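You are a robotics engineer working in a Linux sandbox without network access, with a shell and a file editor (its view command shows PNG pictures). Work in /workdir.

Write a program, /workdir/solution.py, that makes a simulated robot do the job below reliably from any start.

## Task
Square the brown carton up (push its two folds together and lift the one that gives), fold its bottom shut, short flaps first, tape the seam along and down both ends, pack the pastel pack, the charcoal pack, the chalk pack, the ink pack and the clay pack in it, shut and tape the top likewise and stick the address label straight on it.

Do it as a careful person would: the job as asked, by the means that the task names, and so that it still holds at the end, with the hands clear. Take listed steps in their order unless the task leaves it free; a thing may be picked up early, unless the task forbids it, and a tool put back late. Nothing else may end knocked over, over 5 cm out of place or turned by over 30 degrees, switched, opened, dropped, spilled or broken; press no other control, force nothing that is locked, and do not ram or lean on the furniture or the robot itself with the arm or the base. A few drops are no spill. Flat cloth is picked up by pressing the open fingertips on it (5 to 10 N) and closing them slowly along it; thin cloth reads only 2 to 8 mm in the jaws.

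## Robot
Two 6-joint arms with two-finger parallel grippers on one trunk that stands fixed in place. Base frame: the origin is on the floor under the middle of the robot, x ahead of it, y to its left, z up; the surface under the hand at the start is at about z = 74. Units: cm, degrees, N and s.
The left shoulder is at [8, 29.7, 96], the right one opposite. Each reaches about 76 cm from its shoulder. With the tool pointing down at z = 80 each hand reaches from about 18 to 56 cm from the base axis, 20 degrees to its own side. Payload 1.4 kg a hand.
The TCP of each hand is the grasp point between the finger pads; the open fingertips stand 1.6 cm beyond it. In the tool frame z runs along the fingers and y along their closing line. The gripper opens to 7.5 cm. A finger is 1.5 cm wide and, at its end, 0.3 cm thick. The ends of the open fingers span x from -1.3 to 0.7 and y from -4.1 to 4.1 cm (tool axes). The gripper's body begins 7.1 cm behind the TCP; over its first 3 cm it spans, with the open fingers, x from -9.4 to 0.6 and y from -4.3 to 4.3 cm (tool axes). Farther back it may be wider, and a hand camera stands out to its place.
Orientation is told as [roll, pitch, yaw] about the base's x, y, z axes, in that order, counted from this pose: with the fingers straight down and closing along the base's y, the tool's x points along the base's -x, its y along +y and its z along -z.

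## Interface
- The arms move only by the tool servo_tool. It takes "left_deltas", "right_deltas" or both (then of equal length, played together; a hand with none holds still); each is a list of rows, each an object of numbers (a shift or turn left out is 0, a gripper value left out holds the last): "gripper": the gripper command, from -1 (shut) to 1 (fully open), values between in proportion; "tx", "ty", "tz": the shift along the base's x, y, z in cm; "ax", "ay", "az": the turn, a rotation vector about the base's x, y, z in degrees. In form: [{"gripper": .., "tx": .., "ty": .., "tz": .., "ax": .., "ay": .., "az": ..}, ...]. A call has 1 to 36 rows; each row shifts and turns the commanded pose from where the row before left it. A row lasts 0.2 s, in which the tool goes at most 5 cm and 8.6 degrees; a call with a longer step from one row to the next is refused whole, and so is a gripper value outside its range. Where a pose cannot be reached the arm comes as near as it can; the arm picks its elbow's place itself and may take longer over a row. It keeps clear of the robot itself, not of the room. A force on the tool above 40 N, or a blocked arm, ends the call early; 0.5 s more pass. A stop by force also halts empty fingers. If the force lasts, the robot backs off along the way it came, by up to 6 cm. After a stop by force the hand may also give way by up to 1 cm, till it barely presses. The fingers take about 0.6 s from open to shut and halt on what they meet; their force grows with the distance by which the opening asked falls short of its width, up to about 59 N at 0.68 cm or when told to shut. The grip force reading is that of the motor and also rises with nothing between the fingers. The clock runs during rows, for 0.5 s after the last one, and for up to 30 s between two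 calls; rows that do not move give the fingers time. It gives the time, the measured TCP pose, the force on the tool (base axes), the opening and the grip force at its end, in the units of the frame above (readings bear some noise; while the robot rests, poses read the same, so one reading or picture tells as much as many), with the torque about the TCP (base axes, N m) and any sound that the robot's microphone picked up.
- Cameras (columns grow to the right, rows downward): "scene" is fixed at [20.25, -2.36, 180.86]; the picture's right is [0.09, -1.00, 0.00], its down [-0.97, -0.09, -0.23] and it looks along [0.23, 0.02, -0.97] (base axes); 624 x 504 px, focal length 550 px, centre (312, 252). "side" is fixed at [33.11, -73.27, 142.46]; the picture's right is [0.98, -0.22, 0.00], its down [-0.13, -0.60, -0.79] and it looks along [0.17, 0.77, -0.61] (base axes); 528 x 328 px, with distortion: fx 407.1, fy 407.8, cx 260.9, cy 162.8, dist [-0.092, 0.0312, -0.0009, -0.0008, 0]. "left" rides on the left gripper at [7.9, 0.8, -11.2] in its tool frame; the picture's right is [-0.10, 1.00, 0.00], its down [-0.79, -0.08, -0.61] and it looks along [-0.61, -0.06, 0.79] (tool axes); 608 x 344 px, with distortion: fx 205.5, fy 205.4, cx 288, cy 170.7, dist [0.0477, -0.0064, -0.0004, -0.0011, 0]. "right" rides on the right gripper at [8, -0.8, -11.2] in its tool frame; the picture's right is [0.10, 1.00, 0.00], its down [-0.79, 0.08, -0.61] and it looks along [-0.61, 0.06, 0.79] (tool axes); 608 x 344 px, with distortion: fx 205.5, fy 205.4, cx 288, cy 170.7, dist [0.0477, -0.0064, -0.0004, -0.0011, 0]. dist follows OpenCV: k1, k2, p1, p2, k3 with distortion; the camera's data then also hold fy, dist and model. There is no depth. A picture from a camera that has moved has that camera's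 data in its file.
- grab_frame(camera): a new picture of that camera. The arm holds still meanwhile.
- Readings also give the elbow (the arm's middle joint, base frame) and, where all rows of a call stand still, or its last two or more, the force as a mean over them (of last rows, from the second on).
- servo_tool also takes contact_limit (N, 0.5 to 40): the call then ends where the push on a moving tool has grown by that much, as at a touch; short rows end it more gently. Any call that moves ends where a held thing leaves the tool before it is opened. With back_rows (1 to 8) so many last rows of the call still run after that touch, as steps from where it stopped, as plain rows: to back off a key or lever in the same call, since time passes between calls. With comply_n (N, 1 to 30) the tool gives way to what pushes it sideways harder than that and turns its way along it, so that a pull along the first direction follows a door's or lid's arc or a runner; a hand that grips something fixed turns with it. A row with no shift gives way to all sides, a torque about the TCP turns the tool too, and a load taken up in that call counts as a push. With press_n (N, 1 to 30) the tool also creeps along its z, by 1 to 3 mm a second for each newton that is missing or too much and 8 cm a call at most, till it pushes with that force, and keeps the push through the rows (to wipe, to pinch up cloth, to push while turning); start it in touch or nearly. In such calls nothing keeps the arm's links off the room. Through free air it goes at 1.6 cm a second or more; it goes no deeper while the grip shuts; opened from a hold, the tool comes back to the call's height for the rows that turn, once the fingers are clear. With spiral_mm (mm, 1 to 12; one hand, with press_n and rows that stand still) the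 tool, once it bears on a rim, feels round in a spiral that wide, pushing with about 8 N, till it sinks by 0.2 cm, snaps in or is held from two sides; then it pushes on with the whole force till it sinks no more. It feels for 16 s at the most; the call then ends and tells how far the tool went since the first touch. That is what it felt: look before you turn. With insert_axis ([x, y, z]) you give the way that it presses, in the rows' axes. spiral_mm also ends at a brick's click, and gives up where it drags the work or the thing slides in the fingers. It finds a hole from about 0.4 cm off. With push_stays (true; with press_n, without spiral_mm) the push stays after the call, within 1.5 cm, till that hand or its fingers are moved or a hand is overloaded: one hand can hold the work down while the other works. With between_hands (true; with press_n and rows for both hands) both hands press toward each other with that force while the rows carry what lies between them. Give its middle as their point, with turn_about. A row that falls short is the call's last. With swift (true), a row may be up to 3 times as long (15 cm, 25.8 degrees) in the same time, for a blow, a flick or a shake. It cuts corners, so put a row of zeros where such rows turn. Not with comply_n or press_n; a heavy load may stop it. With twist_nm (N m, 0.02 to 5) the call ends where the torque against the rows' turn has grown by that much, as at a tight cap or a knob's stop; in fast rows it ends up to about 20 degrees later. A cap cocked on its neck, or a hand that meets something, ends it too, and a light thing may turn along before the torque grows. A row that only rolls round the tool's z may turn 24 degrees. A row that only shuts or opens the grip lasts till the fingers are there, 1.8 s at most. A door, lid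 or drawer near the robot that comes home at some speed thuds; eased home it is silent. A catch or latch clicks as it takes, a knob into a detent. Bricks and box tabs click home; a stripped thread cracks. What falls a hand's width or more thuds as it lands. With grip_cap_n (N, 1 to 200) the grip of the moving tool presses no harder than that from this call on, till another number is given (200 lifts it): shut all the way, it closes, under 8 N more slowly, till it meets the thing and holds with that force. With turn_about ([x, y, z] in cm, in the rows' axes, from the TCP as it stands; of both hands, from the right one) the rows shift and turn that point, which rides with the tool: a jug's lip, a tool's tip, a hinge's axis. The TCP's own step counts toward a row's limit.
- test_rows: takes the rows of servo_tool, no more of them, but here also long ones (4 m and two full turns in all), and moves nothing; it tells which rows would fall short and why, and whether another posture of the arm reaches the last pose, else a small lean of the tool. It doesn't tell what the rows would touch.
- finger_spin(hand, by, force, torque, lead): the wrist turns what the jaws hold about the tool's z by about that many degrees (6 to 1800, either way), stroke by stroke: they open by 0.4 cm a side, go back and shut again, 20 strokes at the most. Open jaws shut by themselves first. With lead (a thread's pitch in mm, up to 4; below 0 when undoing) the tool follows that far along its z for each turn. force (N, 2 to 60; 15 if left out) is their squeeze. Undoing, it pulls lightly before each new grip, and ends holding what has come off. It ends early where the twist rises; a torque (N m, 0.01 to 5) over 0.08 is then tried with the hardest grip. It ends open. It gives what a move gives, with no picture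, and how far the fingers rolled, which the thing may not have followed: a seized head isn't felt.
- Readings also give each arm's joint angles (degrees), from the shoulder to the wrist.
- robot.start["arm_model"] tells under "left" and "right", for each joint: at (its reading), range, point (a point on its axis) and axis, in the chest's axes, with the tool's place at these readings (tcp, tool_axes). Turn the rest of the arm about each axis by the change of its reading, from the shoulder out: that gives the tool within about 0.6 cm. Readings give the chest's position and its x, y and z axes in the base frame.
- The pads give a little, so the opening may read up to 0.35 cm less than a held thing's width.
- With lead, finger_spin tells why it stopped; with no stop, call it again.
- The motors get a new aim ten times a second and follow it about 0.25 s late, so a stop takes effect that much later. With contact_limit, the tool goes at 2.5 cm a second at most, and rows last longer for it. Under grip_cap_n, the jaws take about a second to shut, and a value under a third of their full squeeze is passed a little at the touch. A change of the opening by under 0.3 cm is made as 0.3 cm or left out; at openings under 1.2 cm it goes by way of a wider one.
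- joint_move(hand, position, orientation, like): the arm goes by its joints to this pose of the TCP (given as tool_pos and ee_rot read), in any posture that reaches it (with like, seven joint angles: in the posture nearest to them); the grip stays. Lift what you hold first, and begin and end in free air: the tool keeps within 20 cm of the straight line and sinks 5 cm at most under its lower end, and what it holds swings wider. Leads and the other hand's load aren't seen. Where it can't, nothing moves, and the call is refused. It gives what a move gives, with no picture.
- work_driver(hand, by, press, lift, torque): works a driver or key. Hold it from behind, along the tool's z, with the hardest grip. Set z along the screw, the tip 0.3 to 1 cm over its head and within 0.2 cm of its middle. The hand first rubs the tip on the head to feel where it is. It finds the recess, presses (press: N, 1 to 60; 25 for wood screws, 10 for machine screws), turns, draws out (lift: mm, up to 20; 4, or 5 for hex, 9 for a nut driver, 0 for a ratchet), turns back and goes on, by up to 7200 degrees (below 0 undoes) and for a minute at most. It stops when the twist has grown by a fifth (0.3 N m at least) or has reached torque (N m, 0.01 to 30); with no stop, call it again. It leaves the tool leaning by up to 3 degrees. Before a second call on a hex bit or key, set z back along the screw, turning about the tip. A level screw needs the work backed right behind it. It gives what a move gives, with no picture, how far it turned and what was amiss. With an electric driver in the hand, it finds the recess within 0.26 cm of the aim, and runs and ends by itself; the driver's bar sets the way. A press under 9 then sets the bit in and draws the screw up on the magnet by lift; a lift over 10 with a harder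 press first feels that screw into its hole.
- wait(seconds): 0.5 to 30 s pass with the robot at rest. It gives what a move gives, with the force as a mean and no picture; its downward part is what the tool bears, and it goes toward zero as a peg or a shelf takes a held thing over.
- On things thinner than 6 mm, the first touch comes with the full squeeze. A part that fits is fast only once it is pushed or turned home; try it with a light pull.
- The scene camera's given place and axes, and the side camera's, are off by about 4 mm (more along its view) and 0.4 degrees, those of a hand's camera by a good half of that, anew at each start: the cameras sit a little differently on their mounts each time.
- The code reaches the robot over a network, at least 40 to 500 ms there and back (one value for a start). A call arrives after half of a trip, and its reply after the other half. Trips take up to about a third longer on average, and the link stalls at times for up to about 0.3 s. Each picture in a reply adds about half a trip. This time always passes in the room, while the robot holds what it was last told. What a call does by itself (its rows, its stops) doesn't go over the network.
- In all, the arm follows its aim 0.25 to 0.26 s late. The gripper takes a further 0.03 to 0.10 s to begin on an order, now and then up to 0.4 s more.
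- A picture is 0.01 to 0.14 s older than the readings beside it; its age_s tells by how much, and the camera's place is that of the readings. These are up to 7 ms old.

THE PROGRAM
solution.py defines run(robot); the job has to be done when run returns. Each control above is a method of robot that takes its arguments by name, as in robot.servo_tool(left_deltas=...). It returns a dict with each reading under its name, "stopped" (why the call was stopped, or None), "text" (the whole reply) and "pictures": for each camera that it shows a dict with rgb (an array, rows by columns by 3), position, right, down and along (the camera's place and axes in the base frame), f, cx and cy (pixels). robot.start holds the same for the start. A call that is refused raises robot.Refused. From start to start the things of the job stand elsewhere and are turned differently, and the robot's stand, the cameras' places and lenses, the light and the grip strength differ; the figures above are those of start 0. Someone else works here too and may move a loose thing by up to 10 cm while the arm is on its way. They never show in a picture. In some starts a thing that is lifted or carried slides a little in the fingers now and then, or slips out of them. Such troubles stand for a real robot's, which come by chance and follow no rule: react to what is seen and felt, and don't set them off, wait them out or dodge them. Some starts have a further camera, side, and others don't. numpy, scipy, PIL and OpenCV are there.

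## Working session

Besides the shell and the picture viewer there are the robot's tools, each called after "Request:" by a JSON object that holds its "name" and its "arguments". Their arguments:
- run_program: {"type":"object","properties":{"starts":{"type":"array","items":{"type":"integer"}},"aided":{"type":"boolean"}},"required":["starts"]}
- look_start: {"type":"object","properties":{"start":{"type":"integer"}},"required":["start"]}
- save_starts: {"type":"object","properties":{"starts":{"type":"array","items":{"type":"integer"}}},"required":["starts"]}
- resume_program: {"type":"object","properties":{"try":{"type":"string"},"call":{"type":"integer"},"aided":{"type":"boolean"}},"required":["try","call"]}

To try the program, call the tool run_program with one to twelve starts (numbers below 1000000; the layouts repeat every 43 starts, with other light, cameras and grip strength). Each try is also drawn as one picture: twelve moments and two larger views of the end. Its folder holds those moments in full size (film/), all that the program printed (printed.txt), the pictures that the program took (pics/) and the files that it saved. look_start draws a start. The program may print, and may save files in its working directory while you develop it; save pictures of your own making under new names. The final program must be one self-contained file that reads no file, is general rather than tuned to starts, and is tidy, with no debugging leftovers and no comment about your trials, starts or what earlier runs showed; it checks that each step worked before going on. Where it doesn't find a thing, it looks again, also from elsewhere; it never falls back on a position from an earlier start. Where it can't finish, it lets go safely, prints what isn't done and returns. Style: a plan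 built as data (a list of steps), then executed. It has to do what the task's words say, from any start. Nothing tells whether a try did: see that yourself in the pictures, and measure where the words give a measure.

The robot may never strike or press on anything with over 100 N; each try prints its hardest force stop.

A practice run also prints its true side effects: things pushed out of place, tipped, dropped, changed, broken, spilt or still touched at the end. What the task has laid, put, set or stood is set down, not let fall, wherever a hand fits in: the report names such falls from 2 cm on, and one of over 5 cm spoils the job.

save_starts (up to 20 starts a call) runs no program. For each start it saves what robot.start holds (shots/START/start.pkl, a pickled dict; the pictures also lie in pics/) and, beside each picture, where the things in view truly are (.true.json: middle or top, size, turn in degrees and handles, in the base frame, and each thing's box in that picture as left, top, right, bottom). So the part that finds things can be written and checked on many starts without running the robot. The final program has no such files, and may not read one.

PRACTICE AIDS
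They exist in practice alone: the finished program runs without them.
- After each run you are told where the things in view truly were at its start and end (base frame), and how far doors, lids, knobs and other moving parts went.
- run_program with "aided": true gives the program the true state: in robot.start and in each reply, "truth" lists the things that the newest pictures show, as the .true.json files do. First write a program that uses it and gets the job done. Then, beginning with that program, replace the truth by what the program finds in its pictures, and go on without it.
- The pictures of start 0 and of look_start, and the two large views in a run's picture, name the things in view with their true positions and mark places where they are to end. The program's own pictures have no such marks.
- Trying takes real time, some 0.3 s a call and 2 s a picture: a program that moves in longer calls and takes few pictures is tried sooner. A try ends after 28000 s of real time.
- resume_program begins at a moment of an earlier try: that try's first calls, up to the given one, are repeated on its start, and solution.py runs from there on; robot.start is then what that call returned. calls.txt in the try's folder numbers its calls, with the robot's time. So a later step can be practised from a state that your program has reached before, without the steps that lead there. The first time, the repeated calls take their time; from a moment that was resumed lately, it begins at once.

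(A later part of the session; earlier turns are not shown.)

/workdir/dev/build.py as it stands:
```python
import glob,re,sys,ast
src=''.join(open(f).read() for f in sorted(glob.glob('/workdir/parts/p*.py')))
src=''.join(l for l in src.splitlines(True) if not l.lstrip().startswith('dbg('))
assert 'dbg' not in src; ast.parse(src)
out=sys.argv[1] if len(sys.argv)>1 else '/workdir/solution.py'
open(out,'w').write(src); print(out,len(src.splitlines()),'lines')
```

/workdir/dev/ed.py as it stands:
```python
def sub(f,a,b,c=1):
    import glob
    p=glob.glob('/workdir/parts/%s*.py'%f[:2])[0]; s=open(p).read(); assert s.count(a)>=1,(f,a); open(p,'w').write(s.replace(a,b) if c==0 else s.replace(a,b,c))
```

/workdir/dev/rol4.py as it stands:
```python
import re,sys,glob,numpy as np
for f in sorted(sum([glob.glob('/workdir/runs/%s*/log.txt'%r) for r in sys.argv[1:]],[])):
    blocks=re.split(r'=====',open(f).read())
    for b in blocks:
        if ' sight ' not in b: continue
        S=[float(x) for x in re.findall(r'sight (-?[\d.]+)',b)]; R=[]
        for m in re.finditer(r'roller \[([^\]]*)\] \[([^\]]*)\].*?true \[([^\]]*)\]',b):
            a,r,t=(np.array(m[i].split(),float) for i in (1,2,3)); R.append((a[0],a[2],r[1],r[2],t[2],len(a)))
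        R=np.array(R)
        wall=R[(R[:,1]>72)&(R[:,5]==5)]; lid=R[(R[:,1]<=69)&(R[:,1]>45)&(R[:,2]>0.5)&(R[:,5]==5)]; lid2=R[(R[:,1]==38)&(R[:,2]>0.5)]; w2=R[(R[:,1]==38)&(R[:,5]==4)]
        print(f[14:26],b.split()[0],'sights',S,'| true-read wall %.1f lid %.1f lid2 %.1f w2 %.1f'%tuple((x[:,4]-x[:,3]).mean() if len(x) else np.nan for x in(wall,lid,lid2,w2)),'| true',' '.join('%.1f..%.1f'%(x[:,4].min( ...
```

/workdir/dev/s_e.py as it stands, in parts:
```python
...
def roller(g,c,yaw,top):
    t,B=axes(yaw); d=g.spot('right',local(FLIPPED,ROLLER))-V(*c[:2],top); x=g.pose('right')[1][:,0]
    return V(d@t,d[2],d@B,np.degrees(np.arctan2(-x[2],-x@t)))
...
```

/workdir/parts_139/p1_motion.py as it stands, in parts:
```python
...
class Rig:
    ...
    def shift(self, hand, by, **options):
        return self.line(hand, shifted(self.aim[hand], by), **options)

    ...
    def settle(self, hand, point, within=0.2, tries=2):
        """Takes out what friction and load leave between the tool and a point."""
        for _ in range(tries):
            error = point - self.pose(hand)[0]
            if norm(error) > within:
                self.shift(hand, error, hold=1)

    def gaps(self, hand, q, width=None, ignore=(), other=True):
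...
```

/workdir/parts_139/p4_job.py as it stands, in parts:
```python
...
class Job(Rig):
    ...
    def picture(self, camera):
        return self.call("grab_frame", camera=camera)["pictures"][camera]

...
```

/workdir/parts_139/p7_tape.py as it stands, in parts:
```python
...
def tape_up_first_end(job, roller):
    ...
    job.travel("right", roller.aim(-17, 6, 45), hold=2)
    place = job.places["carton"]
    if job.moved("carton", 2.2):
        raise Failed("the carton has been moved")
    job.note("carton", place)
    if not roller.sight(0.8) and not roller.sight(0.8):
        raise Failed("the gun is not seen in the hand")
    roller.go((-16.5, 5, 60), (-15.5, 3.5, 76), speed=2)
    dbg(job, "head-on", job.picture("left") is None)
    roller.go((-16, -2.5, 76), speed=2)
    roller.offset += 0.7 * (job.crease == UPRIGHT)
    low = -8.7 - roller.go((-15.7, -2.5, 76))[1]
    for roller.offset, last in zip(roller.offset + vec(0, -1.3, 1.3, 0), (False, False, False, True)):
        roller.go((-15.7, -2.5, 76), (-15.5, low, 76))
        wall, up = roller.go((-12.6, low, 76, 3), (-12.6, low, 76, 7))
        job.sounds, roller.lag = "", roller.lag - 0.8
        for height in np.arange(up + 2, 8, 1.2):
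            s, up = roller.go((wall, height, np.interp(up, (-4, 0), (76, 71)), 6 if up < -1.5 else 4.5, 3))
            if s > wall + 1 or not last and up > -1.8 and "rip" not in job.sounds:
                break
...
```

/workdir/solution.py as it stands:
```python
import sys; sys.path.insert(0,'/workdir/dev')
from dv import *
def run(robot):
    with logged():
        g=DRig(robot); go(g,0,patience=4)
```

```bash
cd /workdir/dev; cat > e.py <<'EOF'
from ed import sub
sub('p1','''                self.shift(hand, error, hold=1)
''','''                self.shift(hand, np.clip(error, -3, 3), hold=1, may_stop=True)
''')
sub('p7','''    dbg(job, "head-on", job.picture("left") is None)
    roller.go((-16, -2.5, 76), speed=2)
    roller.offset += 0.7 * (job.crease == UPRIGHT)
''','''    roller.go((-16, -2.5, 76), speed=2)
    roller.offset += 0.4 * (job.crease == UPRIGHT)
''')
EOF
python3 e.py
cat > lint.py <<'EOF'
import ast,sys
src=open(sys.argv[1]).read(); t=ast.parse(src)
loads={n.id for n in ast.walk(t) if isinstance(n,ast.Name) and isinstance(n.ctx,ast.Load)}
attrs={n.attr for n in ast.walk(t) if isinstance(n,ast.Attribute) and isinstance(n.ctx,ast.Load)}
for n in t.body:
    if isinstance(n,(ast.Import,ast.ImportFrom)):
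        for a in n.names:
            if (a.asname or a.name) not in loads: print('unused import',a.name)
    elif isinstance(n,(ast.FunctionDef,ast.ClassDef)):
        if n.name not in loads: print('unused def',n.name)
    elif isinstance(n,ast.Assign):
        for m in ast.walk(n):
            if isinstance(m,ast.Name) and isinstance(m.ctx,ast.Store) and m.id not in loads: print('unused const',m.id)
for c in ast.walk(t):
    if isinstance(c,ast.ClassDef):
        for f in c.body:
            if isinstance(f,ast.FunctionDef) and f.name not in attrs and not f.name.startswith('__'): print('unused method',c.name,f.name)
    if isinstance(c,ast.Attribute) and isinstance(c.ctx,ast.Store) and c.attr not in attrs: print('unused attr',c.attr,c.lineno)
    if isinstance(c,ast.FunctionDef):
        L={n.id for n in ast.walk(c) if isinstance(n,ast.Name) and isinstance(n.ctx,ast.Load)}
        for n in ast.walk(c):
            if isinstance(n,ast.Name) and isinstance(n.ctx,ast.Store) and n.id not in L and n.id!='_': print('unused local',c.name,n.id,n.lineno)
        for a in c.args.args:
            if a.arg not in L and a.arg!='self': print('unused arg',c.name,a.arg)
print('longest line',max(map(len,src.splitlines())), 'over 140:',sum(len(l)>140 for l in src.splitlines()))
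EOF
python3 build.py /tmp/s.py; python3 lint.py /tmp/s.py; python3 rol4.py 139 | tail -30
```

```text
/tmp/s.py 2370 lines
unused def run
unused local patches count 572
unused attr back 28
longest line 159 over 140: 19
139_start108 12 sights [-1.3, -1.2, -1.5, -1.7] | true-read wall -2.1 lid -1.7 lid2 -1.5 w2 -0.9 | true -1.2..-0.2 -0.7..-0.1 -0.6..-0.1 -1.3..0.1
139_start108 24 sights [-0.7, -0.8, -0.9, -0.8] | true-read wall -0.4 lid -0.5 lid2 -0.9 w2 -0.4 | true -0.7..0.1 -0.5..-0.2 -0.9..-0.5 -1.3..0.1
139_start109 12 sights [-1.8, -1.8, -1.9, -1.8] | true-read wall -2.1 lid -1.8 lid2 -1.5 w2 -0.8 | true -0.3..0.0 -0.3..0.4 -0.3..0.1 -1.0..0.6
139_start109 24 sights [-1.8, -1.6, -1.6, -1.6] | true-read wall -1.8 lid -1.7 lid2 -1.5 w2 -1.0 | true -1.1..-0.3 -1.1..-0.1 -0.8..0.1 0.1..0.3
139_start110 12 sights [-0.7, -1.0, -1.0, -0.6] | true-read wall -0.8 lid -0.5 lid2 -0.5 w2 0.1 | true -0.2..0.6 -0.3..0.7 -0.4..0.1 -1.1..0.6
139_start110 24 sights [-0.5, -0.1, 0.1, -0.3] | true-read wall 0.1 lid 0.4 lid2 0.4 w2 1.0 | true -0.3..0.5 -0.2..0.7 -0.3..0.3 0.5..1.1
139_start113 12 sights [-0.9, -0.7, -1.1, -1.2] | true-read wall -2.0 lid -1.3 lid2 -1.0 w2 -0.4 | true -1.2..-0.5 -0.6..-0.1 -0.6..0.1 -1.5..0.7
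139_start113 24 sights [-1.1, -0.7, -0.7, -0.9] | true-read wall -0.8 lid -0.6 lid2 -0.9 w2 -0.7 | true -0.3..0.1 -0.6..0.1 -0.9..-0.5 -0.6..-0.2
139_start45/ 12 sights [-0.8, -0.8, -1.3, -1.2] | true-read wall -1.3 lid -1.2 lid2 -1.2 w2 -0.4 | true -0.4..0.3 -0.9..-0.2 -0.7..-0.3 -0.6..0.1
139_start45/ 24 sights [-0.2, 0.1, -0.2, -0.2] | true-read wall -0.5 lid nan lid2 nan w2 0.8 | true -1.0..1.2 -0.2..0.4
139_start46/ 12 sights [1.3, 0.1, -0.3, -0.2] | true-read wall -0.3 lid 0.0 lid2 0.0 w2 0.6 | true -1.4..-0.8 -0.8..-0.3 -0.7..-0.2 -1.1..0.0
139_start46/ 24 sights [-0.3, -0.1, -0.8, -0.2] | true-read wall -0.7 lid -0.1 lid2 -0.0 w2 0.6 | true -1.6..-0.5 -0.3..0.3 -0.3..0.0 -0.0..0.6
139_start50/ 12 sights [-1.3, -2.0, -1.8, -1.8] | true-read wall -1.8 lid -1.5 lid2 -1.2 w2 -0.9 | true -0.3..-0.1 -0.8..0.3 -0.1..0.4 -1.3..0.8
139_start50/ 24 sights [-2.1, -1.4, -1.0, -1.2] | true-read wall -1.2 lid -1.1 lid2 -1.0 w2 -0.7 | true -0.2..1.6 -0.5..0.5 -0.5..0.2 0.1..0.5
139_start59/ 12 sights [-0.7, -1.0, -0.7, -0.7] | true-read wall -1.2 lid -0.6 lid2 -0.4 w2 0.2 | true -0.9..-0.0 0.2..0.7 -0.4..0.5 -0.8..0.4
139_start59/ 24 sights [-1.2, -1.1, -1.1, -1.1] | true-read wall -1.0 lid -0.8 lid2 -1.1 w2 -0.6 | true -0.8..0.1 -0.3..0.2 -0.7..-0.4 -1.2..0.2
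139_start73/ 12 sights [-0.8, 0.2, 0.1, -0.0] | true-read wall -1.1 lid -0.8 lid2 -0.5 w2 0.0 | true -0.3..1.1 -0.4..0.3 -0.9..-0.7 -0.7..-0.1
139_start77/ 12 sights [-1.6, -0.6, -0.9, -1.3] | true-read wall -1.0 lid -0.6 lid2 -0.7 w2 -0.0 | true 0.6..1.2 -0.0..1.2 -0.1..0.4 0.4..0.7
139_start77/ 24 sights [-1.8, -1.1, -1.2, -1.6] | true-read wall -1.6 lid -1.2 lid2 -0.9 w2 -0.4 | true -1.0..0.3 -0.4..0.2 -0.2..0.7 0.2..1.2
139_start81/ 12 sights [-0.8, -1.8, -1.8, -1.8] | true-read wall -1.9 lid -1.7 lid2 -1.8 w2 -1.4 | true -1.0..-0.3 -0.9..-0.3 -0.8..-0.3 -0.9..-0.1
139_start81/ 24 sights [-1.6, -2.1, -1.5, -1.3] | true-read wall -2.0 lid -1.7 lid2 -1.7 w2 -1.4 | true -1.4..-0.5 -0.8..-0.3 -1.0..-0.5 -1.2..0.1
139_start82/ 12 sights [-0.2, -0.9, -1.0, -0.9] | true-read wall -0.9 lid -0.6 lid2 -0.8 w2 -0.6 | true -0.9..-0.4 -0.5..-0.1 -0.8..-0.2 -1.3..0.3
139_start82/ 24 sights [-1.4, -1.2, -1.5, -1.6] | true-read wall -0.7 lid -0.8 lid2 -1.3 w2 -1.0 | true -0.4..0.5 -0.4..0.2 -0.5..-0.2 -0.2..0.1
```

```bash
cd /workdir/dev; cat > e.py <<'EOF'
from ed import sub
sub('p7','roller.offset += 0.4 * (job','roller.offset += 0.7 * (job')
sub('p2','count, labels, stats, _ = cv2.conn','_, labels, stats, _ = cv2.conn')
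EOF
python3 e.py; export OMP_NUM_THREADS=1; python3 mock2.py 3 2>&1 | tail -5; python3 build.py; python3 lint.py ../solution.py; cp ../solution.py ../sol_140.py
```

```text
26 take the label 13 {}
27 lay the label on 21 {'lay_label:mr': 0.8}
28 press the label down 56 {}
29 put the gun back 22 {}
3 f18 W[41  0] |27 lay_label:mr 0.8 t1003
/workdir/solution.py 2370 lines
unused def run
unused attr back 28
longest line 159 over 140: 19
```

Request:
{"name": "run_program", "arguments": {"starts": [86,87,90,91,92,94,95,96,97,98,99,100]}}

```text
start 86: the program ran to its end; ended at 2354 s after 1234 calls; force stops 0; side effects: none; picture: runs/140_start86/film.png
truly, at the start (base frame, cm): brown carton middle [40.0, 3.1, 74.2], turned -71.0 degrees; pastel pack middle [39.6, 21.7, 75.2], turned 4.0 degrees; brown carton inside top [35.7, 1.7, 81.8], turned -71.0 degrees; charcoal pack middle [43.1, 32.8, 75.1], turned -98.0 degrees; chalk pack middle [54.8, 28.4, 75.4], turned 76.0 degrees; ink pack middle [65.8, 21.6, 76.0], turned -104.0 degrees; clay pack middle [65.0, 12.6, 75.2], turned 78.0 degrees; address label middle [71.5, -22.8, 81.5], turned -119.0 degrees; brown carton front bottom flap middle [31.5, 0.2, 74.2], turned to 0.0 degrees (shut 90.0, open 0.0); brown carton left bottom flap middle [30.8, 3.7, 74.8], turned to 0.0 degrees (shut 90.0, open 0.0); brown carton back bottom flap middle [36.4, -14.0, 75.1], turned to 0.0 degrees (shut 90.0, open 0.0); brown carton left wall middle [38.8, 6.4, 74.8], turned to 2.0 degrees (shut 90.0, open 0.0); brown carton right bottom flap middle [37.9, -17.1, 74.4], turned to -0.0 degrees (shut 90.0, open 0.0); brown carton back wall middle [44.8, -11.1, 75.1], turned to 178.0 degrees (shut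 90.0, open 0.0); brown carton left top flap middle [46.9, 9.2, 74.8], turned to 0.0 degrees (shut 90.0, open 0.0); brown carton right wall middle [45.9, -14.4, 74.4], turned to 2.0 degrees (shut 90.0, open 0.0)
truly, at the end (base frame, cm): brown carton middle [33.5, 2.2, 79.2], turned 77.0 degrees; pastel pack middle [44.1, 0.7, 75.8], turned -10.0 degrees; brown carton inside top [41.0, 0.5, 74.8], turned 77.0 degrees; charcoal pack middle [38.0, 2.9, 75.7], turned 169.0 degrees; chalk pack middle [37.7, 0.7, 78.2], turned 78.0 degrees; ink pack middle [45.0, 0.4, 79.0], turned 166.0 degrees; clay pack middle [37.0, 0.8, 80.7], turned 77.0 degrees; address label middle [38.7, 0.8, 84.4], turned -12.0 degrees; brown carton front top flap middle [37.2, 1.3, 84.3], turned to 90.8 degrees (shut 90.0, open 0.0); brown carton right top flap middle [42.6, 7.8, 83.3], turned to 99.5 degrees (shut 90.0, open 0.0); brown carton left top flap middle [39.3, -6.7, 83.2], turned to 100.5 degrees (shut 90.0, open 0.0); brown carton front bottom flap middle [37.2, 1.3, 74.2], turned to 90.0 degrees (shut 90.0, open 0.0); brown carton right wall middle [43.4, 11.5, 79.2], turned to 89.2 degrees (shut 90.0, open 0.0); brown carton back top flap middle [44.8, -0.2, 84.3], turned to 90.7 degrees (shut 90.0, open 0.0); brown carton right bottom flap middle [42.6, 7.8, 74.5], turned to 89.7 degrees (shut 90.0, open 0.0); brown carton left wall middle [38.6, -10.3, 79.2], turned to 89.2 degrees (shut 90.0, open 0.0)
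truly, parts that move: brown carton front bottom flap turns from 90 (shut) to 0 (open) degrees: 0 at the start, -14.7 to 90.6 on the way, 90 at the end; brown carton left bottom flap turns from 90 (shut) to 0 (open) degrees: 0 at the start, 0 to 161.1 on the way, 91 at the end; brown carton back bottom flap turns from 90 (shut) to 0 (open) degrees: 0 at the start, -1 to 90.7 on the way, 90 at the end; brown carton left wall turns from 90 (shut) to 0 (open) degrees: 2 at the start, 2 to 135 on the way, 89.2 at the end; brown carton right bottom flap turns from 90 (shut) to 0 (open) degrees: -0 at the start, -1.8 to 163.4 on the way, 89.7 at the end; brown carton back wall turns from 90 (shut) to 0 (open) degrees: 178 at the start, 45 to 178 on the way, 90.8 at the end; brown carton left top flap turns from 90 (shut) to 0 (open) degrees: 0 at the start, -1.4 to 169.6 on the way, 100.5 at the end; brown carton right wall turns from 90 (shut) to 0 (open) degrees: 2 at the start, 2 to 95.6 on the way, 89.2 at the end
Could not check the bottom's tape: the tape does not cover the seam
Could not check the top's tape: the tape does not cover the seam
Could not check the top's tape: the tape does not cover the seam
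The carton is packed, taped and labelled.

start 87: the program ran to its end; ended at 625 s after 361 calls; force stops 0; side effects: none; picture: runs/140_start87/film.png
truly, at the start (base frame, cm): brown carton middle [36.3, 5.3, 74.2], turned -88.0 degrees; pastel pack middle [41.8, 23.8, 75.2], turned -161.0 degrees; brown carton inside top [31.8, 5.2, 81.8], turned -88.0 degrees; charcoal pack middle [30.2, 28.5, 75.1], turned -49.0 degrees; chalk pack middle [58.7, 2.9, 75.4], turned -140.0 degrees; ink pack middle [55.4, 37.0, 76.0], turned 120.0 degrees; clay pack middle [51.9, 22.9, 75.2], turned -14.0 degrees; address label middle [65.6, -23.7, 81.5], turned -78.0 degrees; brown carton back bottom flap middle [27.8, -9.9, 75.1], turned to 0.0 degrees (shut 90.0, open 0.0); brown carton front bottom flap middle [27.4, 5.0, 74.2], turned to 0.0 degrees (shut 90.0, open 0.0); brown carton left bottom flap middle [27.7, 8.6, 74.8], turned to 0.0 degrees (shut 90.0, open 0.0); brown carton back wall middle [36.7, -9.7, 75.1], turned to 178.0 degrees (shut 90.0, open 0.0); brown carton left wall middle [36.2, 8.8, 74.8], turned to 2.0 degrees (shut 90.0, open 0.0); brown carton right wall middle [36.8, -13.2, 74.4], turned to 2.0 degrees (shut 90.0, open 0.0); brown carton left top flap middle [44.7, 9.1, 74.8], turned to 0.0 degrees (shut 90.0, open 0.0); brown carton back top flap middle [45.6, -9.4, 75.1], turned to 0.0 degrees (shut 90.0, open 0.0)
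truly, at the end (base frame, cm): brown carton middle [44.1, 4.8, 86.6], turned 146.0 degrees; pastel pack middle [41.8, 23.8, 75.2], turned -161.0 degrees; brown carton inside top [39.8, -1.5, 91.1], turned 146.0 degrees; charcoal pack middle [30.2, 28.5, 75.1], turned -49.0 degrees; chalk pack middle [58.0, 11.0, 75.4], turned -138.0 degrees; ink pack middle [55.4, 37.0, 76.0], turned 120.0 degrees; clay pack middle [51.9, 22.9, 75.2], turned -14.0 degrees; address label middle [65.6, -23.7, 81.5], turned -78.0 degrees; brown carton right wall middle [30.3, 5.0, 86.6], turned to 87.4 degrees (shut 90.0, open 0.0); brown carton right bottom flap middle [33.3, 2.7, 91.0], turned to 94.6 degrees (shut 90.0, open 0.0); brown carton back bottom flap middle [36.6, -5.1, 94.1], turned to 50.6 degrees (shut 90.0, open 0.0); brown carton back wall middle [34.9, -7.5, 86.6], turned to 92.6 degrees (shut 90.0, open 0.0); brown carton front bottom flap middle [42.4, 2.3, 94.0], turned to 53.6 degrees (shut 90.0, open 0.0); brown carton back top flap middle [35.0, -7.4, 77.8], turned to 1.2 degrees (shut 90.0, open 0.0); brown carton left bottom flap middle [45.7, -5.4, 90.8], turned to 98.0 degrees (shut 90.0, open 0.0); brown carton front top flap middle [44.1, 4.8, 77.8], turned to 0.6 degrees (shut 90.0, open 0.0)
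truly, parts that move: brown carton back bottom flap turns from 90 (shut) to 0 (open) degrees: 0 at the start, -0.4 to 90.9 on the way, 50.6 at the end; brown carton front bottom flap turns from 90 (shut) to 0 (open) degrees: 0 at the start, -14.5 to 90.8 on the way, 53.6 at the end; brown carton left bottom flap turns from 90 (shut) to 0 (open) degrees: 0 at the start, 0 to 167.4 on the way, 98 at the end; brown carton back wall turns from 90 (shut) to 0 (open) degrees: 178 at the start, 45 to 178 on the way, 92.6 at the end; brown carton left wall turns from 90 (shut) to 0 (open) degrees: 2 at the start, 2 to 135 on the way, 87.4 at the end; brown carton right wall turns from 90 (shut) to 0 (open) degrees: 2 at the start, 2 to 105.1 on the way, 87.4 at the end; brown carton left top flap turns from 90 (shut) to 0 (open) degrees: 0 at the start, 0 to 0.2 on the way, 0.2 at the end; brown carton back top flap turns from 90 (shut) to 0 (open) degrees: 0 at the start, -0.4 to 4.4 on the way, 1.2 at the end
Could not tape the bottom: the gun is not seen in the hand
Could not tape the bottom: the gun is not seen in the hand
Could not tape the bottom: the gun is not seen in the hand
Not done: tape the bottom; check the bottom's tape; turn it over; pack the pastel pack; pack the charcoal pack; pack the chalk pack; pack the ink pack; pack the clay pack; fold the top's right short flap; fold the top's left short flap; fold the top's far long flap; fold the top's near long flap; tape the top; check the top's tape; take the label; lay the label on; press the label down

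start 90: the program ran to its end; ended at 644 s after 366 calls; force stops 0; side effects: none; picture: runs/140_start90/film.png
truly, at the start (base frame, cm): brown carton middle [40.5, 5.5, 74.2], turned -90.0 degrees; pastel pack middle [35.9, 23.8, 75.2], turned -16.0 degrees; brown carton inside top [36.0, 5.5, 81.8], turned -90.0 degrees; charcoal pack middle [31.1, 35.8, 75.1], turned -125.0 degrees; chalk pack middle [58.0, 35.6, 75.4], turned -139.0 degrees; ink pack middle [47.5, 28.8, 76.0], turned 31.0 degrees; clay pack middle [60.2, 21.6, 75.2], turned 34.0 degrees; address label middle [64.5, -21.0, 81.5], turned -90.0 degrees; brown carton back bottom flap middle [31.6, -9.5, 75.1], turned to 0.0 degrees (shut 90.0, open 0.0); brown carton right bottom flap middle [32.0, -13.0, 74.4], turned to -0.0 degrees (shut 90.0, open 0.0); brown carton front bottom flap middle [31.6, 5.5, 74.2], turned to 0.0 degrees (shut 90.0, open 0.0); brown carton left bottom flap middle [32.0, 9.0, 74.8], turned to 0.0 degrees (shut 90.0, open 0.0); brown carton back wall middle [40.5, -9.5, 75.1], turned to 178.0 degrees (shut 90.0, open 0.0); brown carton right wall middle [40.5, -13.0, 74.4], turned to 2.0 degrees (shut 90.0, open 0.0); brown carton left wall middle [40.5, 9.0, 74.8], turned to 2.0 degrees (shut 90.0, open 0.0); brown carton back top flap middle [49.4, -9.5, 75.1], turned to 0.0 degrees (shut 90.0, open 0.0)
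truly, at the end (base frame, cm): brown carton middle [37.5, -4.4, 86.6], turned -26.0 degrees; pastel pack middle [35.7, 24.4, 75.2], turned -16.0 degrees; brown carton inside top [40.9, 2.5, 91.1], turned -26.0 degrees; charcoal pack middle [31.1, 35.8, 75.1], turned -125.0 degrees; chalk pack middle [58.0, 35.6, 75.4], turned -139.0 degrees; ink pack middle [45.9, 30.9, 76.0], turned 25.0 degrees; clay pack middle [61.1, 22.5, 75.2], turned 37.0 degrees; address label middle [64.5, -21.0, 81.5], turned -90.0 degrees; brown carton left wall middle [31.0, 7.4, 86.6], turned to 88.2 degrees (shut 90.0, open 0.0); brown carton left bottom flap middle [34.4, 5.6, 91.2], turned to 92.5 degrees (shut 90.0, open 0.0); brown carton left top flap middle [31.1, 7.3, 78.2], turned to 1.4 degrees (shut 90.0, open 0.0); brown carton front bottom flap middle [39.2, -0.9, 91.7], turned to 90.4 degrees (shut 90.0, open 0.0); brown carton back bottom flap middle [43.0, 5.8, 91.7], turned to 90.5 degrees (shut 90.0, open 0.0); brown carton back wall middle [44.7, 9.2, 86.6], turned to 91.8 degrees (shut 90.0, open 0.0); brown carton front top flap middle [37.5, -4.3, 77.8], turned to 1.2 degrees (shut 90.0, open 0.0); brown carton right bottom flap middle [47.7, -0.7, 90.9], turned to 96.3 degrees (shut 90.0, open 0.0)
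truly, parts that move: brown carton back bottom flap turns from 90 (shut) to 0 (open) degrees: 0 at the start, -0.1 to 90.6 on the way, 90.5 at the end; brown carton right bottom flap turns from 90 (shut) to 0 (open) degrees: -0 at the start, -1.7 to 160.8 on the way, 96.3 at the end; brown carton front bottom flap turns from 90 (shut) to 0 (open) degrees: 0 at the start, -13.5 to 90.4 on the way, 90.4 at the end; brown carton left bottom flap turns from 90 (shut) to 0 (open) degrees: 0 at the start, 0 to 154.1 on the way, 92.5 at the end; brown carton back wall turns from 90 (shut) to 0 (open) degrees: 178 at the start, 45 to 178 on the way, 91.8 at the end; brown carton right wall turns from 90 (shut) to 0 (open) degrees: 2 at the start, 2 to 102.5 on the way, 88.2 at the end; brown carton left wall turns from 90 (shut) to 0 (open) degrees: 2 at the start, 2 to 135 on the way, 88.2 at the end; brown carton back top flap turns from 90 (shut) to 0 (open) degrees: 0 at the start, -1 to 2.9 on the way, -0.4 at the end
Could not tape the bottom: the move was stopped: stopped in row 20 (right hand): the held thing left the tool; the commanded pose is now the measured one
Could not tape the bottom: the gun is nowhere to be seen
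Could not tape the bottom: the gun is nowhere to be seen
Could not put the gun back: the gun is nowhere to be seen
Could not put the gun back: the gun is nowhere to be seen
Could not put the gun back: the gun is nowhere to be seen
Not done: tape the bottom; check the bottom's tape; turn it over; pack the pastel pack; pack the charcoal pack; pack the chalk pack; pack the ink pack; pack the clay pack; fold the top's right short flap; fold the top's left short flap; fold the top's far long flap; fold the top's near long flap; tape the top; check the top's tape; take the label; lay the label on; press the label down; put the gun back

start 91: the program ran to its end; ended at 1233 s after 679 calls; force stops 0; side effects: none; picture: runs/140_start91/film.png
truly, at the start (base frame, cm): brown carton middle [35.5, 5.5, 74.2], turned -90.0 degrees; pastel pack middle [22.7, 23.6, 75.2], turned -171.0 degrees; brown carton inside top [31.0, 5.5, 81.8], turned -90.0 degrees; charcoal pack middle [30.0, 22.8, 75.1], turned 177.0 degrees; chalk pack middle [53.2, 28.9, 75.4], turned 109.0 degrees; ink pack middle [53.1, 7.2, 76.0], turned 50.0 degrees; clay pack middle [53.0, 19.8, 75.2], turned 100.0 degrees; address label middle [59.5, -21.0, 81.5], turned -90.0 degrees; brown carton back bottom flap middle [26.6, -9.5, 75.1], turned to 0.0 degrees (shut 90.0, open 0.0); brown carton right bottom flap middle [27.0, -13.0, 74.4], turned to -0.0 degrees (shut 90.0, open 0.0); brown carton back wall middle [35.5, -9.5, 75.1], turned to 178.0 degrees (shut 90.0, open 0.0); brown carton front bottom flap middle [26.6, 5.5, 74.2], turned to 0.0 degrees (shut 90.0, open 0.0); brown carton right wall middle [35.5, -13.0, 74.4], turned to 2.0 degrees (shut 90.0, open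 0.0); brown carton left bottom flap middle [27.0, 9.0, 74.8], turned to 0.0 degrees (shut 90.0, open 0.0); brown carton left wall middle [35.5, 9.0, 74.8], turned to 2.0 degrees (shut 90.0, open 0.0); brown carton back top flap middle [44.4, -9.5, 75.1], turned to 0.0 degrees (shut 90.0, open 0.0)
truly, at the end (base frame, cm): brown carton middle [32.0, 1.0, 79.2], turned 85.0 degrees; pastel pack middle [42.5, 0.5, 75.9], turned 175.0 degrees; brown carton inside top [39.7, 0.4, 74.8], turned 85.0 degrees; charcoal pack middle [36.1, 1.7, 75.8], turned 176.0 degrees; chalk pack middle [36.4, 0.6, 78.4], turned 86.0 degrees; ink pack middle [43.5, 1.3, 79.1], turned 0.0 degrees; clay pack middle [36.3, 0.2, 81.0], turned 84.0 degrees; address label middle [59.5, -21.0, 81.5], turned -90.0 degrees; brown carton front top flap middle [32.0, 1.0, 88.1], turned to -0.0 degrees (shut 90.0, open 0.0); brown carton right top flap middle [40.3, 8.0, 85.4], turned to 66.4 degrees (shut 90.0, open 0.0); brown carton right wall middle [40.6, 11.5, 79.2], turned to 90.0 degrees (shut 90.0, open 0.0); brown carton front bottom flap middle [35.8, 0.7, 74.2], turned to 90.0 degrees (shut 90.0, open 0.0); brown carton left top flap middle [39.1, -7.0, 83.8], turned to 91.3 degrees (shut 90.0, open 0.0); brown carton right bottom flap middle [40.3, 7.7, 74.5], turned to 89.7 degrees (shut 90.0, open 0.0); yellow t-shirt middle [43.1, -52.8, 77.2], its own corners (two of the hem, then the upper outer ends) [[43.9, -64.4, 74.2], [46.4, -50.5, 74.1], [38.4, -51.8, 74.1], [45.9, -56.8, 76.3]], the middle of its top edge [42.1, -60.8, 77.8], 20% lying open; red tape gun middle [36.8, -29.9, 76.9], turned 3.0 degrees
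truly, parts that move: brown carton back bottom flap turns from 90 (shut) to 0 (open) degrees: 0 at the start, -0.4 to 90.9 on the way, 90 at the end; brown carton right bottom flap turns from 90 (shut) to 0 (open) degrees: -0 at the start, -1.3 to 157.4 on the way, 89.7 at the end; brown carton back wall turns from 90 (shut) to 0 (open) degrees: 178 at the start, 45 to 178 on the way, 90 at the end; brown carton front bottom flap turns from 90 (shut) to 0 (open) degrees: 0 at the start, -14.5 to 90.9 on the way, 90 at the end; brown carton right wall turns from 90 (shut) to 0 (open) degrees: 2 at the start, 2 to 105.9 on the way, 90 at the end; brown carton left bottom flap turns from 90 (shut) to 0 (open) degrees: 0 at the start, 0 to 167.7 on the way, 89.7 at the end; brown carton left wall turns from 90 (shut) to 0 (open) degrees: 2 at the start, 2 to 135 on the way, 90 at the end; brown carton back top flap turns from 90 (shut) to 0 (open) degrees: 0 at the start, -2.3 to 1.8 on the way, -1.4 at the end
Could not fold the top's left short flap: the fingers slid off the left flap
Could not fold the top's left short flap: the fingers slid off the left flap
Could not fold the top's left short flap: the fingers slid off the left flap
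Not done: fold the top's left short flap; fold the top's far long flap; fold the top's near long flap; tape the top; check the top's tape; take the label; lay the label on; press the label down

start 92: the program ran to its end; ended at 1169 s after 701 calls; force stops 0; side effects: none; picture: runs/140_start92/film.png
truly, at the start (base frame, cm): brown carton middle [41.6, 5.3, 74.2], turned -80.0 degrees; pastel pack middle [29.8, 34.6, 75.2], turned -113.0 degrees; brown carton inside top [37.2, 4.5, 81.8], turned -80.0 degrees; charcoal pack middle [45.8, 36.0, 75.1], turned -137.0 degrees; chalk pack middle [44.2, 25.3, 75.4], turned -110.0 degrees; ink pack middle [55.3, 30.8, 76.0], turned 15.0 degrees; clay pack middle [58.5, 20.0, 75.2], turned 50.0 degrees; address label middle [63.5, -19.7, 81.5], turned -94.0 degrees; red tape gun middle [40.5, -31.5, 76.9], turned 3.0 degrees; yellow t-shirt middle [48.1, -52.8, 77.2], its own corners (two of the hem, then the upper outer ends) [[48.9, -64.4, 74.2], [51.4, -50.5, 74.1], [43.4, -51.8, 74.1], [50.9, -56.8, 76.3]], the middle of its top edge [47.1, -60.8, 77.8], 20% lying open; brown carton right bottom flap middle [36.6, -14.5, 74.4], turned to -0.0 degrees (shut 90.0, open 0.0); brown carton left bottom flap middle [32.6, 7.2, 74.8], turned to 0.0 degrees (shut 90.0, open 0.0); brown carton left wall middle [40.9, 8.7, 74.8], turned to 2.0 degrees (shut 90.0, open 0.0); brown carton back bottom flap middle [35.6, -11.1, 75.1], turned to 0.0 degrees (shut 90.0, open 0.0); brown carton left top flap middle [49.3, 10.3, 74.8], turned to 0.0 degrees (shut 90.0, open 0.0); brown carton front bottom flap middle [32.8, 3.7, 74.2], turned to 0.0 degrees (shut 90.0, open 0.0)
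truly, at the end (base frame, cm): brown carton middle [38.2, -7.6, 79.2], turned 159.0 degrees; pastel pack middle [41.6, 2.0, 75.9], turned -111.0 degrees; ink pack middle [42.4, 3.2, 79.1], turned -112.0 degrees; clay pack middle [39.2, -3.9, 81.0], turned 158.0 degrees; address label middle [63.5, -19.7, 81.5], turned -94.0 degrees; brown carton right wall middle [30.8, 3.6, 79.2], turned to 91.8 degrees (shut 90.0, open 0.0); brown carton right top flap middle [34.3, 2.1, 83.6], turned to 94.3 degrees (shut 90.0, open 0.0); brown carton front top flap middle [39.3, -4.7, 86.6], turned to 53.4 degrees (shut 90.0, open 0.0); brown carton right bottom flap middle [34.3, 2.1, 74.5], turned to 89.7 degrees (shut 90.0, open 0.0); brown carton back top flap middle [43.1, 3.7, 86.6], turned to 53.2 degrees (shut 90.0, open 0.0); brown carton back wall middle [44.2, 6.6, 79.2], turned to 88.2 degrees (shut 90.0, open 0.0); brown carton back bottom flap middle [42.8, 3.0, 74.2], turned to 90.0 degrees (shut 90.0, open 0.0); red tape gun middle [39.5, -31.8, 76.9], turned 4.0 degrees; brown carton left top flap middle [48.1, -3.1, 83.8], turned to 91.5 degrees (shut 90.0, open 0.0); yellow t-shirt middle [48.1, -52.8, 77.2], its own corners (two of the hem, then the upper outer ends) [[48.9, -64.4, 74.2], [51.4, -50.5, 74.1], [43.4, -51.8, 74.1], [50.9, -56.8, 76.3]], the middle of its top edge [47.1, -60.8, 77.8], 20% lying open
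truly, parts that move: brown carton right bottom flap turns from 90 (shut) to 0 (open) degrees: -0 at the start, -1.7 to 160.7 on the way, 89.7 at the end; brown carton left bottom flap turns from 90 (shut) to 0 (open) degrees: 0 at the start, 0 to 163.4 on the way, 89.7 at the end; brown carton left wall turns from 90 (shut) to 0 (open) degrees: 2 at the start, 2 to 135 on the way, 91.8 at the end; brown carton back bottom flap turns from 90 (shut) to 0 (open) degrees: 0 at the start, -0.7 to 90.5 on the way, 90 at the end; brown carton left top flap turns from 90 (shut) to 0 (open) degrees: 0 at the start, -0.6 to 156.1 on the way, 91.5 at the end; brown carton front bottom flap turns from 90 (shut) to 0 (open) degrees: 0 at the start, -14 to 90.5 on the way, 90 at the end; brown carton right wall turns from 90 (shut) to 0 (open) degrees: 2 at the start, 2 to 92.5 on the way, 91.8 at the end; brown carton front top flap turns from 90 (shut) to 0 (open) degrees: 0 at the start, -1 to 90.5 on the way, 53.4 at the end
Could not tape the top: the carton has been moved
Could not tape the top: the carton has been moved
Could not tape the top: the carton has been moved
Not done: tape the top; check the top's tape; take the label; lay the label on; press the label down

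start 94: the program ran to its end; ended at 1885 s after 1131 calls; force stops 0; side effects: none; picture: runs/140_start94/film.png
truly, at the start (base frame, cm): brown carton middle [33.0, 4.7, 74.2], turned -102.0 degrees; pastel pack middle [28.2, 24.6, 75.2], turned 89.0 degrees; brown carton inside top [28.6, 5.7, 81.8], turned -102.0 degrees; charcoal pack middle [24.1, 35.3, 75.1], turned 13.0 degrees; chalk pack middle [41.5, 24.2, 75.4], turned 131.0 degrees; ink pack middle [42.1, 35.1, 76.0], turned 126.0 degrees; clay pack middle [54.6, 28.8, 75.2], turned 15.0 degrees; address label middle [64.5, -21.6, 81.5], turned -66.0 degrees; brown carton back bottom flap middle [21.2, -8.1, 75.1], turned to 0.0 degrees (shut 90.0, open 0.0); brown carton back wall middle [29.9, -9.9, 75.1], turned to 178.0 degrees (shut 90.0, open 0.0); brown carton front bottom flap middle [24.3, 6.6, 74.2], turned to 0.0 degrees (shut 90.0, open 0.0); brown carton left bottom flap middle [25.4, 9.9, 74.8], turned to 0.0 degrees (shut 90.0, open 0.0); brown carton left wall middle [33.7, 8.2, 74.8], turned to 2.0 degrees (shut 90.0, open 0.0); brown carton back top flap middle [38.6, -11.8, 75.1], turned to 0.0 degrees (shut 90.0, open 0.0); brown carton front top flap middle [41.7, 2.9, 74.2], turned to 0.0 degrees (shut 90.0, open 0.0); brown carton left top flap middle [42.0, 6.4, 74.8], turned to 0.0 degrees (shut 90.0, open 0.0)
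truly, at the end (base frame, cm): brown carton middle [32.3, 0.7, 79.2], turned 76.0 degrees; pastel pack middle [43.0, -1.3, 75.9], turned -14.0 degrees; brown carton inside top [39.8, -1.2, 74.8], turned 76.0 degrees; charcoal pack middle [36.9, -0.6, 75.8], turned -11.0 degrees; chalk pack middle [36.6, -0.1, 78.4], turned 76.0 degrees; ink pack middle [43.9, -1.4, 79.1], turned -15.0 degrees; clay pack middle [36.0, 0.1, 80.9], turned -104.0 degrees; address label middle [37.7, -0.9, 84.5], turned -13.0 degrees; brown carton front top flap middle [36.1, -0.2, 84.3], turned to 90.5 degrees (shut 90.0, open 0.0); brown carton right top flap middle [41.8, 6.3, 83.7], turned to 92.6 degrees (shut 90.0, open 0.0); brown carton left top flap middle [37.9, -8.0, 83.3], turned to 99.7 degrees (shut 90.0, open 0.0); brown carton front bottom flap middle [36.1, -0.2, 74.2], turned to 90.0 degrees (shut 90.0, open 0.0); brown carton right wall middle [42.6, 10.0, 79.2], turned to 87.4 degrees (shut 90.0, open 0.0); brown carton back top flap middle [43.7, -1.5, 84.3], turned to 90.3 degrees (shut 90.0, open 0.0); yellow t-shirt middle [43.1, -52.8, 77.2], its own corners (two of the hem, then the upper outer ends) [[43.9, -64.4, 74.2], [46.4, -50.5, 74.1], [38.4, -51.8, 74.1], [45.9, -56.8, 76.3]], the middle of its top edge [42.1, -60.8, 77.8], 20% lying open; brown carton left wall middle [37.2, -11.7, 79.2], turned to 87.4 degrees (shut 90.0, open 0.0)
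truly, parts that move: brown carton back bottom flap turns from 90 (shut) to 0 (open) degrees: 0 at the start, -2.1 to 90.4 on the way, 90 at the end; brown carton back wall turns from 90 (shut) to 0 (open) degrees: 178 at the start, 45 to 178 on the way, 92.6 at the end; brown carton front bottom flap turns from 90 (shut) to 0 (open) degrees: 0 at the start, -13.9 to 90.5 on the way, 90 at the end; brown carton left bottom flap turns from 90 (shut) to 0 (open) degrees: 0 at the start, 0 to 165.2 on the way, 89.7 at the end; brown carton left wall turns from 90 (shut) to 0 (open) degrees: 2 at the start, 2 to 135 on the way, 87.4 at the end; brown carton back top flap turns from 90 (shut) to 0 (open) degrees: 0 at the start, -1.5 to 90.4 on the way, 90.3 at the end; brown carton front top flap turns from 90 (shut) to 0 (open) degrees: 0 at the start, -0.7 to 90.6 on the way, 90.5 at the end; brown carton left top flap turns from 90 (shut) to 0 (open) degrees: 0 at the start, -1.4 to 169.9 on the way, 99.7 at the end
Could not fold the bottom's far long flap: the fingers slid off the far flap
Could not tape the top: the tape does not run
Could not check the top's tape: the tape does not cover the right end
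Could not check the top's tape: the tape does not cover the seam
The carton is packed, taped and labelled.

start 95: the program ran to its end; ended at 1405 s after 853 calls; force stops 0; side effects: none; picture: runs/140_start95/film.png
truly, at the start (base frame, cm): brown carton middle [33.3, 9.1, 74.2], turned -77.0 degrees; pastel pack middle [32.4, 29.2, 75.2], turned -70.0 degrees; brown carton inside top [29.0, 8.0, 81.8], turned -77.0 degrees; charcoal pack middle [29.6, 38.7, 75.1], turned 110.0 degrees; chalk pack middle [44.5, 30.6, 75.4], turned -113.0 degrees; ink pack middle [66.1, 26.0, 76.0], turned 81.0 degrees; clay pack middle [62.5, 10.8, 75.2], turned 157.0 degrees; address label middle [73.6, -19.0, 81.5], turned -115.0 degrees; brown carton back bottom flap middle [28.1, -7.6, 75.1], turned to 0.0 degrees (shut 90.0, open 0.0); brown carton right bottom flap middle [29.3, -10.9, 74.4], turned to -0.0 degrees (shut 90.0, open 0.0); brown carton back wall middle [36.8, -5.5, 75.1], turned to 178.0 degrees (shut 90.0, open 0.0); brown carton front bottom flap middle [24.7, 7.0, 74.2], turned to 0.0 degrees (shut 90.0, open 0.0); brown carton right wall middle [37.6, -9.0, 74.4], turned to 2.0 degrees (shut 90.0, open 0.0); brown carton left top flap middle [40.8, 14.4, 74.8], turned to 0.0 degrees (shut 90.0, open 0.0); brown carton left wall middle [32.5, 12.5, 74.8], turned to 2.0 degrees (shut 90.0, open 0.0); brown carton left bottom flap middle [24.2, 10.5, 74.8], turned to 0.0 degrees (shut 90.0, open 0.0)
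truly, at the end (base frame, cm): brown carton middle [32.4, 1.2, 79.2], turned 77.0 degrees; pastel pack middle [42.7, -0.2, 75.9], turned 166.0 degrees; brown carton inside top [39.9, -0.6, 74.8], turned 77.0 degrees; charcoal pack middle [36.6, 1.6, 75.8], turned -13.0 degrees; chalk pack middle [36.7, 0.5, 78.4], turned -103.0 degrees; ink pack middle [44.0, -0.3, 79.1], turned -15.0 degrees; clay pack middle [36.5, 0.1, 81.0], turned -104.0 degrees; address label middle [37.9, -0.1, 84.5], turned -12.0 degrees; brown carton front top flap middle [36.1, 0.3, 84.3], turned to 90.4 degrees (shut 90.0, open 0.0); brown carton right top flap middle [41.8, 6.9, 83.8], turned to 91.1 degrees (shut 90.0, open 0.0); brown carton left top flap middle [38.1, -7.4, 83.3], turned to 99.6 degrees (shut 90.0, open 0.0); brown carton front bottom flap middle [36.1, 0.3, 74.2], turned to 90.0 degrees (shut 90.0, open 0.0); brown carton right wall middle [42.5, 10.6, 79.2], turned to 87.4 degrees (shut 90.0, open 0.0); brown carton back top flap middle [43.8, -0.8, 84.3], turned to 90.3 degrees (shut 90.0, open 0.0); brown carton right bottom flap middle [41.8, 6.9, 74.5], turned to 89.7 degrees (shut 90.0, open 0.0); brown carton left wall middle [37.4, -11.1, 79.2], turned to 87.4 degrees (shut 90.0, open 0.0)
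truly, parts that move: brown carton back bottom flap turns from 90 (shut) to 0 (open) degrees: 0 at the start, -0.3 to 90.4 on the way, 90 at the end; brown carton right bottom flap turns from 90 (shut) to 0 (open) degrees: -0 at the start, -1.8 to 158.3 on the way, 89.7 at the end; brown carton back wall turns from 90 (shut) to 0 (open) degrees: 178 at the start, 45 to 178 on the way, 92.6 at the end; brown carton front bottom flap turns from 90 (shut) to 0 (open) degrees: 0 at the start, -16.3 to 90.5 on the way, 90 at the end; brown carton right wall turns from 90 (shut) to 0 (open) degrees: 2 at the start, 2 to 106 on the way, 87.4 at the end; brown carton left top flap turns from 90 (shut) to 0 (open) degrees: 0 at the start, -4.7 to 169.5 on the way, 99.6 at the end; brown carton left wall turns from 90 (shut) to 0 (open) degrees: 2 at the start, 2 to 135 on the way, 87.4 at the end; brown carton left bottom flap turns from 90 (shut) to 0 (open) degrees: 0 at the start, 0 to 162.6 on the way, 89.7 at the end
Could not fold the bottom's left short flap: the right arm cannot reach [ 38. -13. 102.]
Could not fold the top's left short flap: the move was stopped: stopped in row 7 (left hand): the held thing left the tool; the commanded pose is now the measured one
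The carton is packed, taped and labelled.

start 96: the program ran to its end; ended at 1400 s after 829 calls; force stops 0; side effects: none; picture: runs/140_start96/film.png
truly, at the start (base frame, cm): pastel pack middle [45.5, 27.9, 75.2], turned -41.0 degrees; brown carton inside top [46.0, 10.5, 81.8], turned -90.0 degrees; charcoal pack middle [39.3, 36.5, 75.1], turned 92.0 degrees; chalk pack middle [70.9, 8.3, 75.4], turned -44.0 degrees; ink pack middle [67.8, 23.8, 76.0], turned 157.0 degrees; clay pack middle [72.0, 36.3, 75.2], turned 91.0 degrees; address label middle [74.5, -16.0, 81.5], turned -90.0 degrees; brown carton back bottom flap middle [41.6, -4.5, 75.1], turned to 0.0 degrees (shut 90.0, open 0.0); brown carton right bottom flap middle [42.0, -8.0, 74.4], turned to -0.0 degrees (shut 90.0, open 0.0); brown carton front bottom flap middle [41.6, 10.5, 74.2], turned to 0.0 degrees (shut 90.0, open 0.0); brown carton left bottom flap middle [42.0, 14.0, 74.8], turned to 0.0 degrees (shut 90.0, open 0.0); brown carton back wall middle [50.5, -4.5, 75.1], turned to 178.0 degrees (shut 90.0, open 0.0); brown carton right wall middle [50.5, -8.0, 74.4], turned to 2.0 degrees (shut 90.0, open 0.0); brown carton left wall middle [50.5, 14.0, 74.8], turned to 2.0 degrees (shut 90.0, open 0.0); brown carton back top flap middle [59.4, -4.5, 75.1], turned to 0.0 degrees (shut 90.0, open 0.0); brown carton left top flap middle [59.0, 14.0, 74.8], turned to 0.0 degrees (shut 90.0, open 0.0)
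truly, at the end (base frame, cm): brown carton middle [34.7, 2.2, 79.2], turned 78.0 degrees; pastel pack middle [45.0, 0.6, 75.9], turned 168.0 degrees; brown carton inside top [42.2, 0.6, 74.8], turned 78.0 degrees; charcoal pack middle [38.8, 1.8, 75.8], turned -12.0 degrees; chalk pack middle [39.1, 1.7, 78.4], turned -101.0 degrees; ink pack middle [46.2, -0.1, 79.1], turned -13.0 degrees; clay pack middle [38.5, 2.0, 81.0], turned 78.0 degrees; address label middle [39.6, 1.6, 84.7], turned -13.0 degrees; brown carton front top flap middle [38.4, 1.4, 84.2], turned to 90.9 degrees (shut 90.0, open 0.0); brown carton right top flap middle [43.9, 7.9, 83.3], turned to 98.9 degrees (shut 90.0, open 0.0); brown carton left top flap middle [40.6, -6.6, 83.1], turned to 102.1 degrees (shut 90.0, open 0.0); brown carton front bottom flap middle [38.4, 1.4, 74.2], turned to 90.0 degrees (shut 90.0, open 0.0); brown carton right wall middle [44.7, 11.6, 79.2], turned to 89.0 degrees (shut 90.0, open 0.0); brown carton back top flap middle [46.0, 0.0, 84.3], turned to 89.6 degrees (shut 90.0, open 0.0); brown carton right bottom flap middle [43.9, 7.9, 74.5], turned to 89.7 degrees (shut 90.0, open 0.0); brown carton left wall middle [39.9, -10.2, 79.2], turned to 89.0 degrees (shut 90.0, open 0.0)
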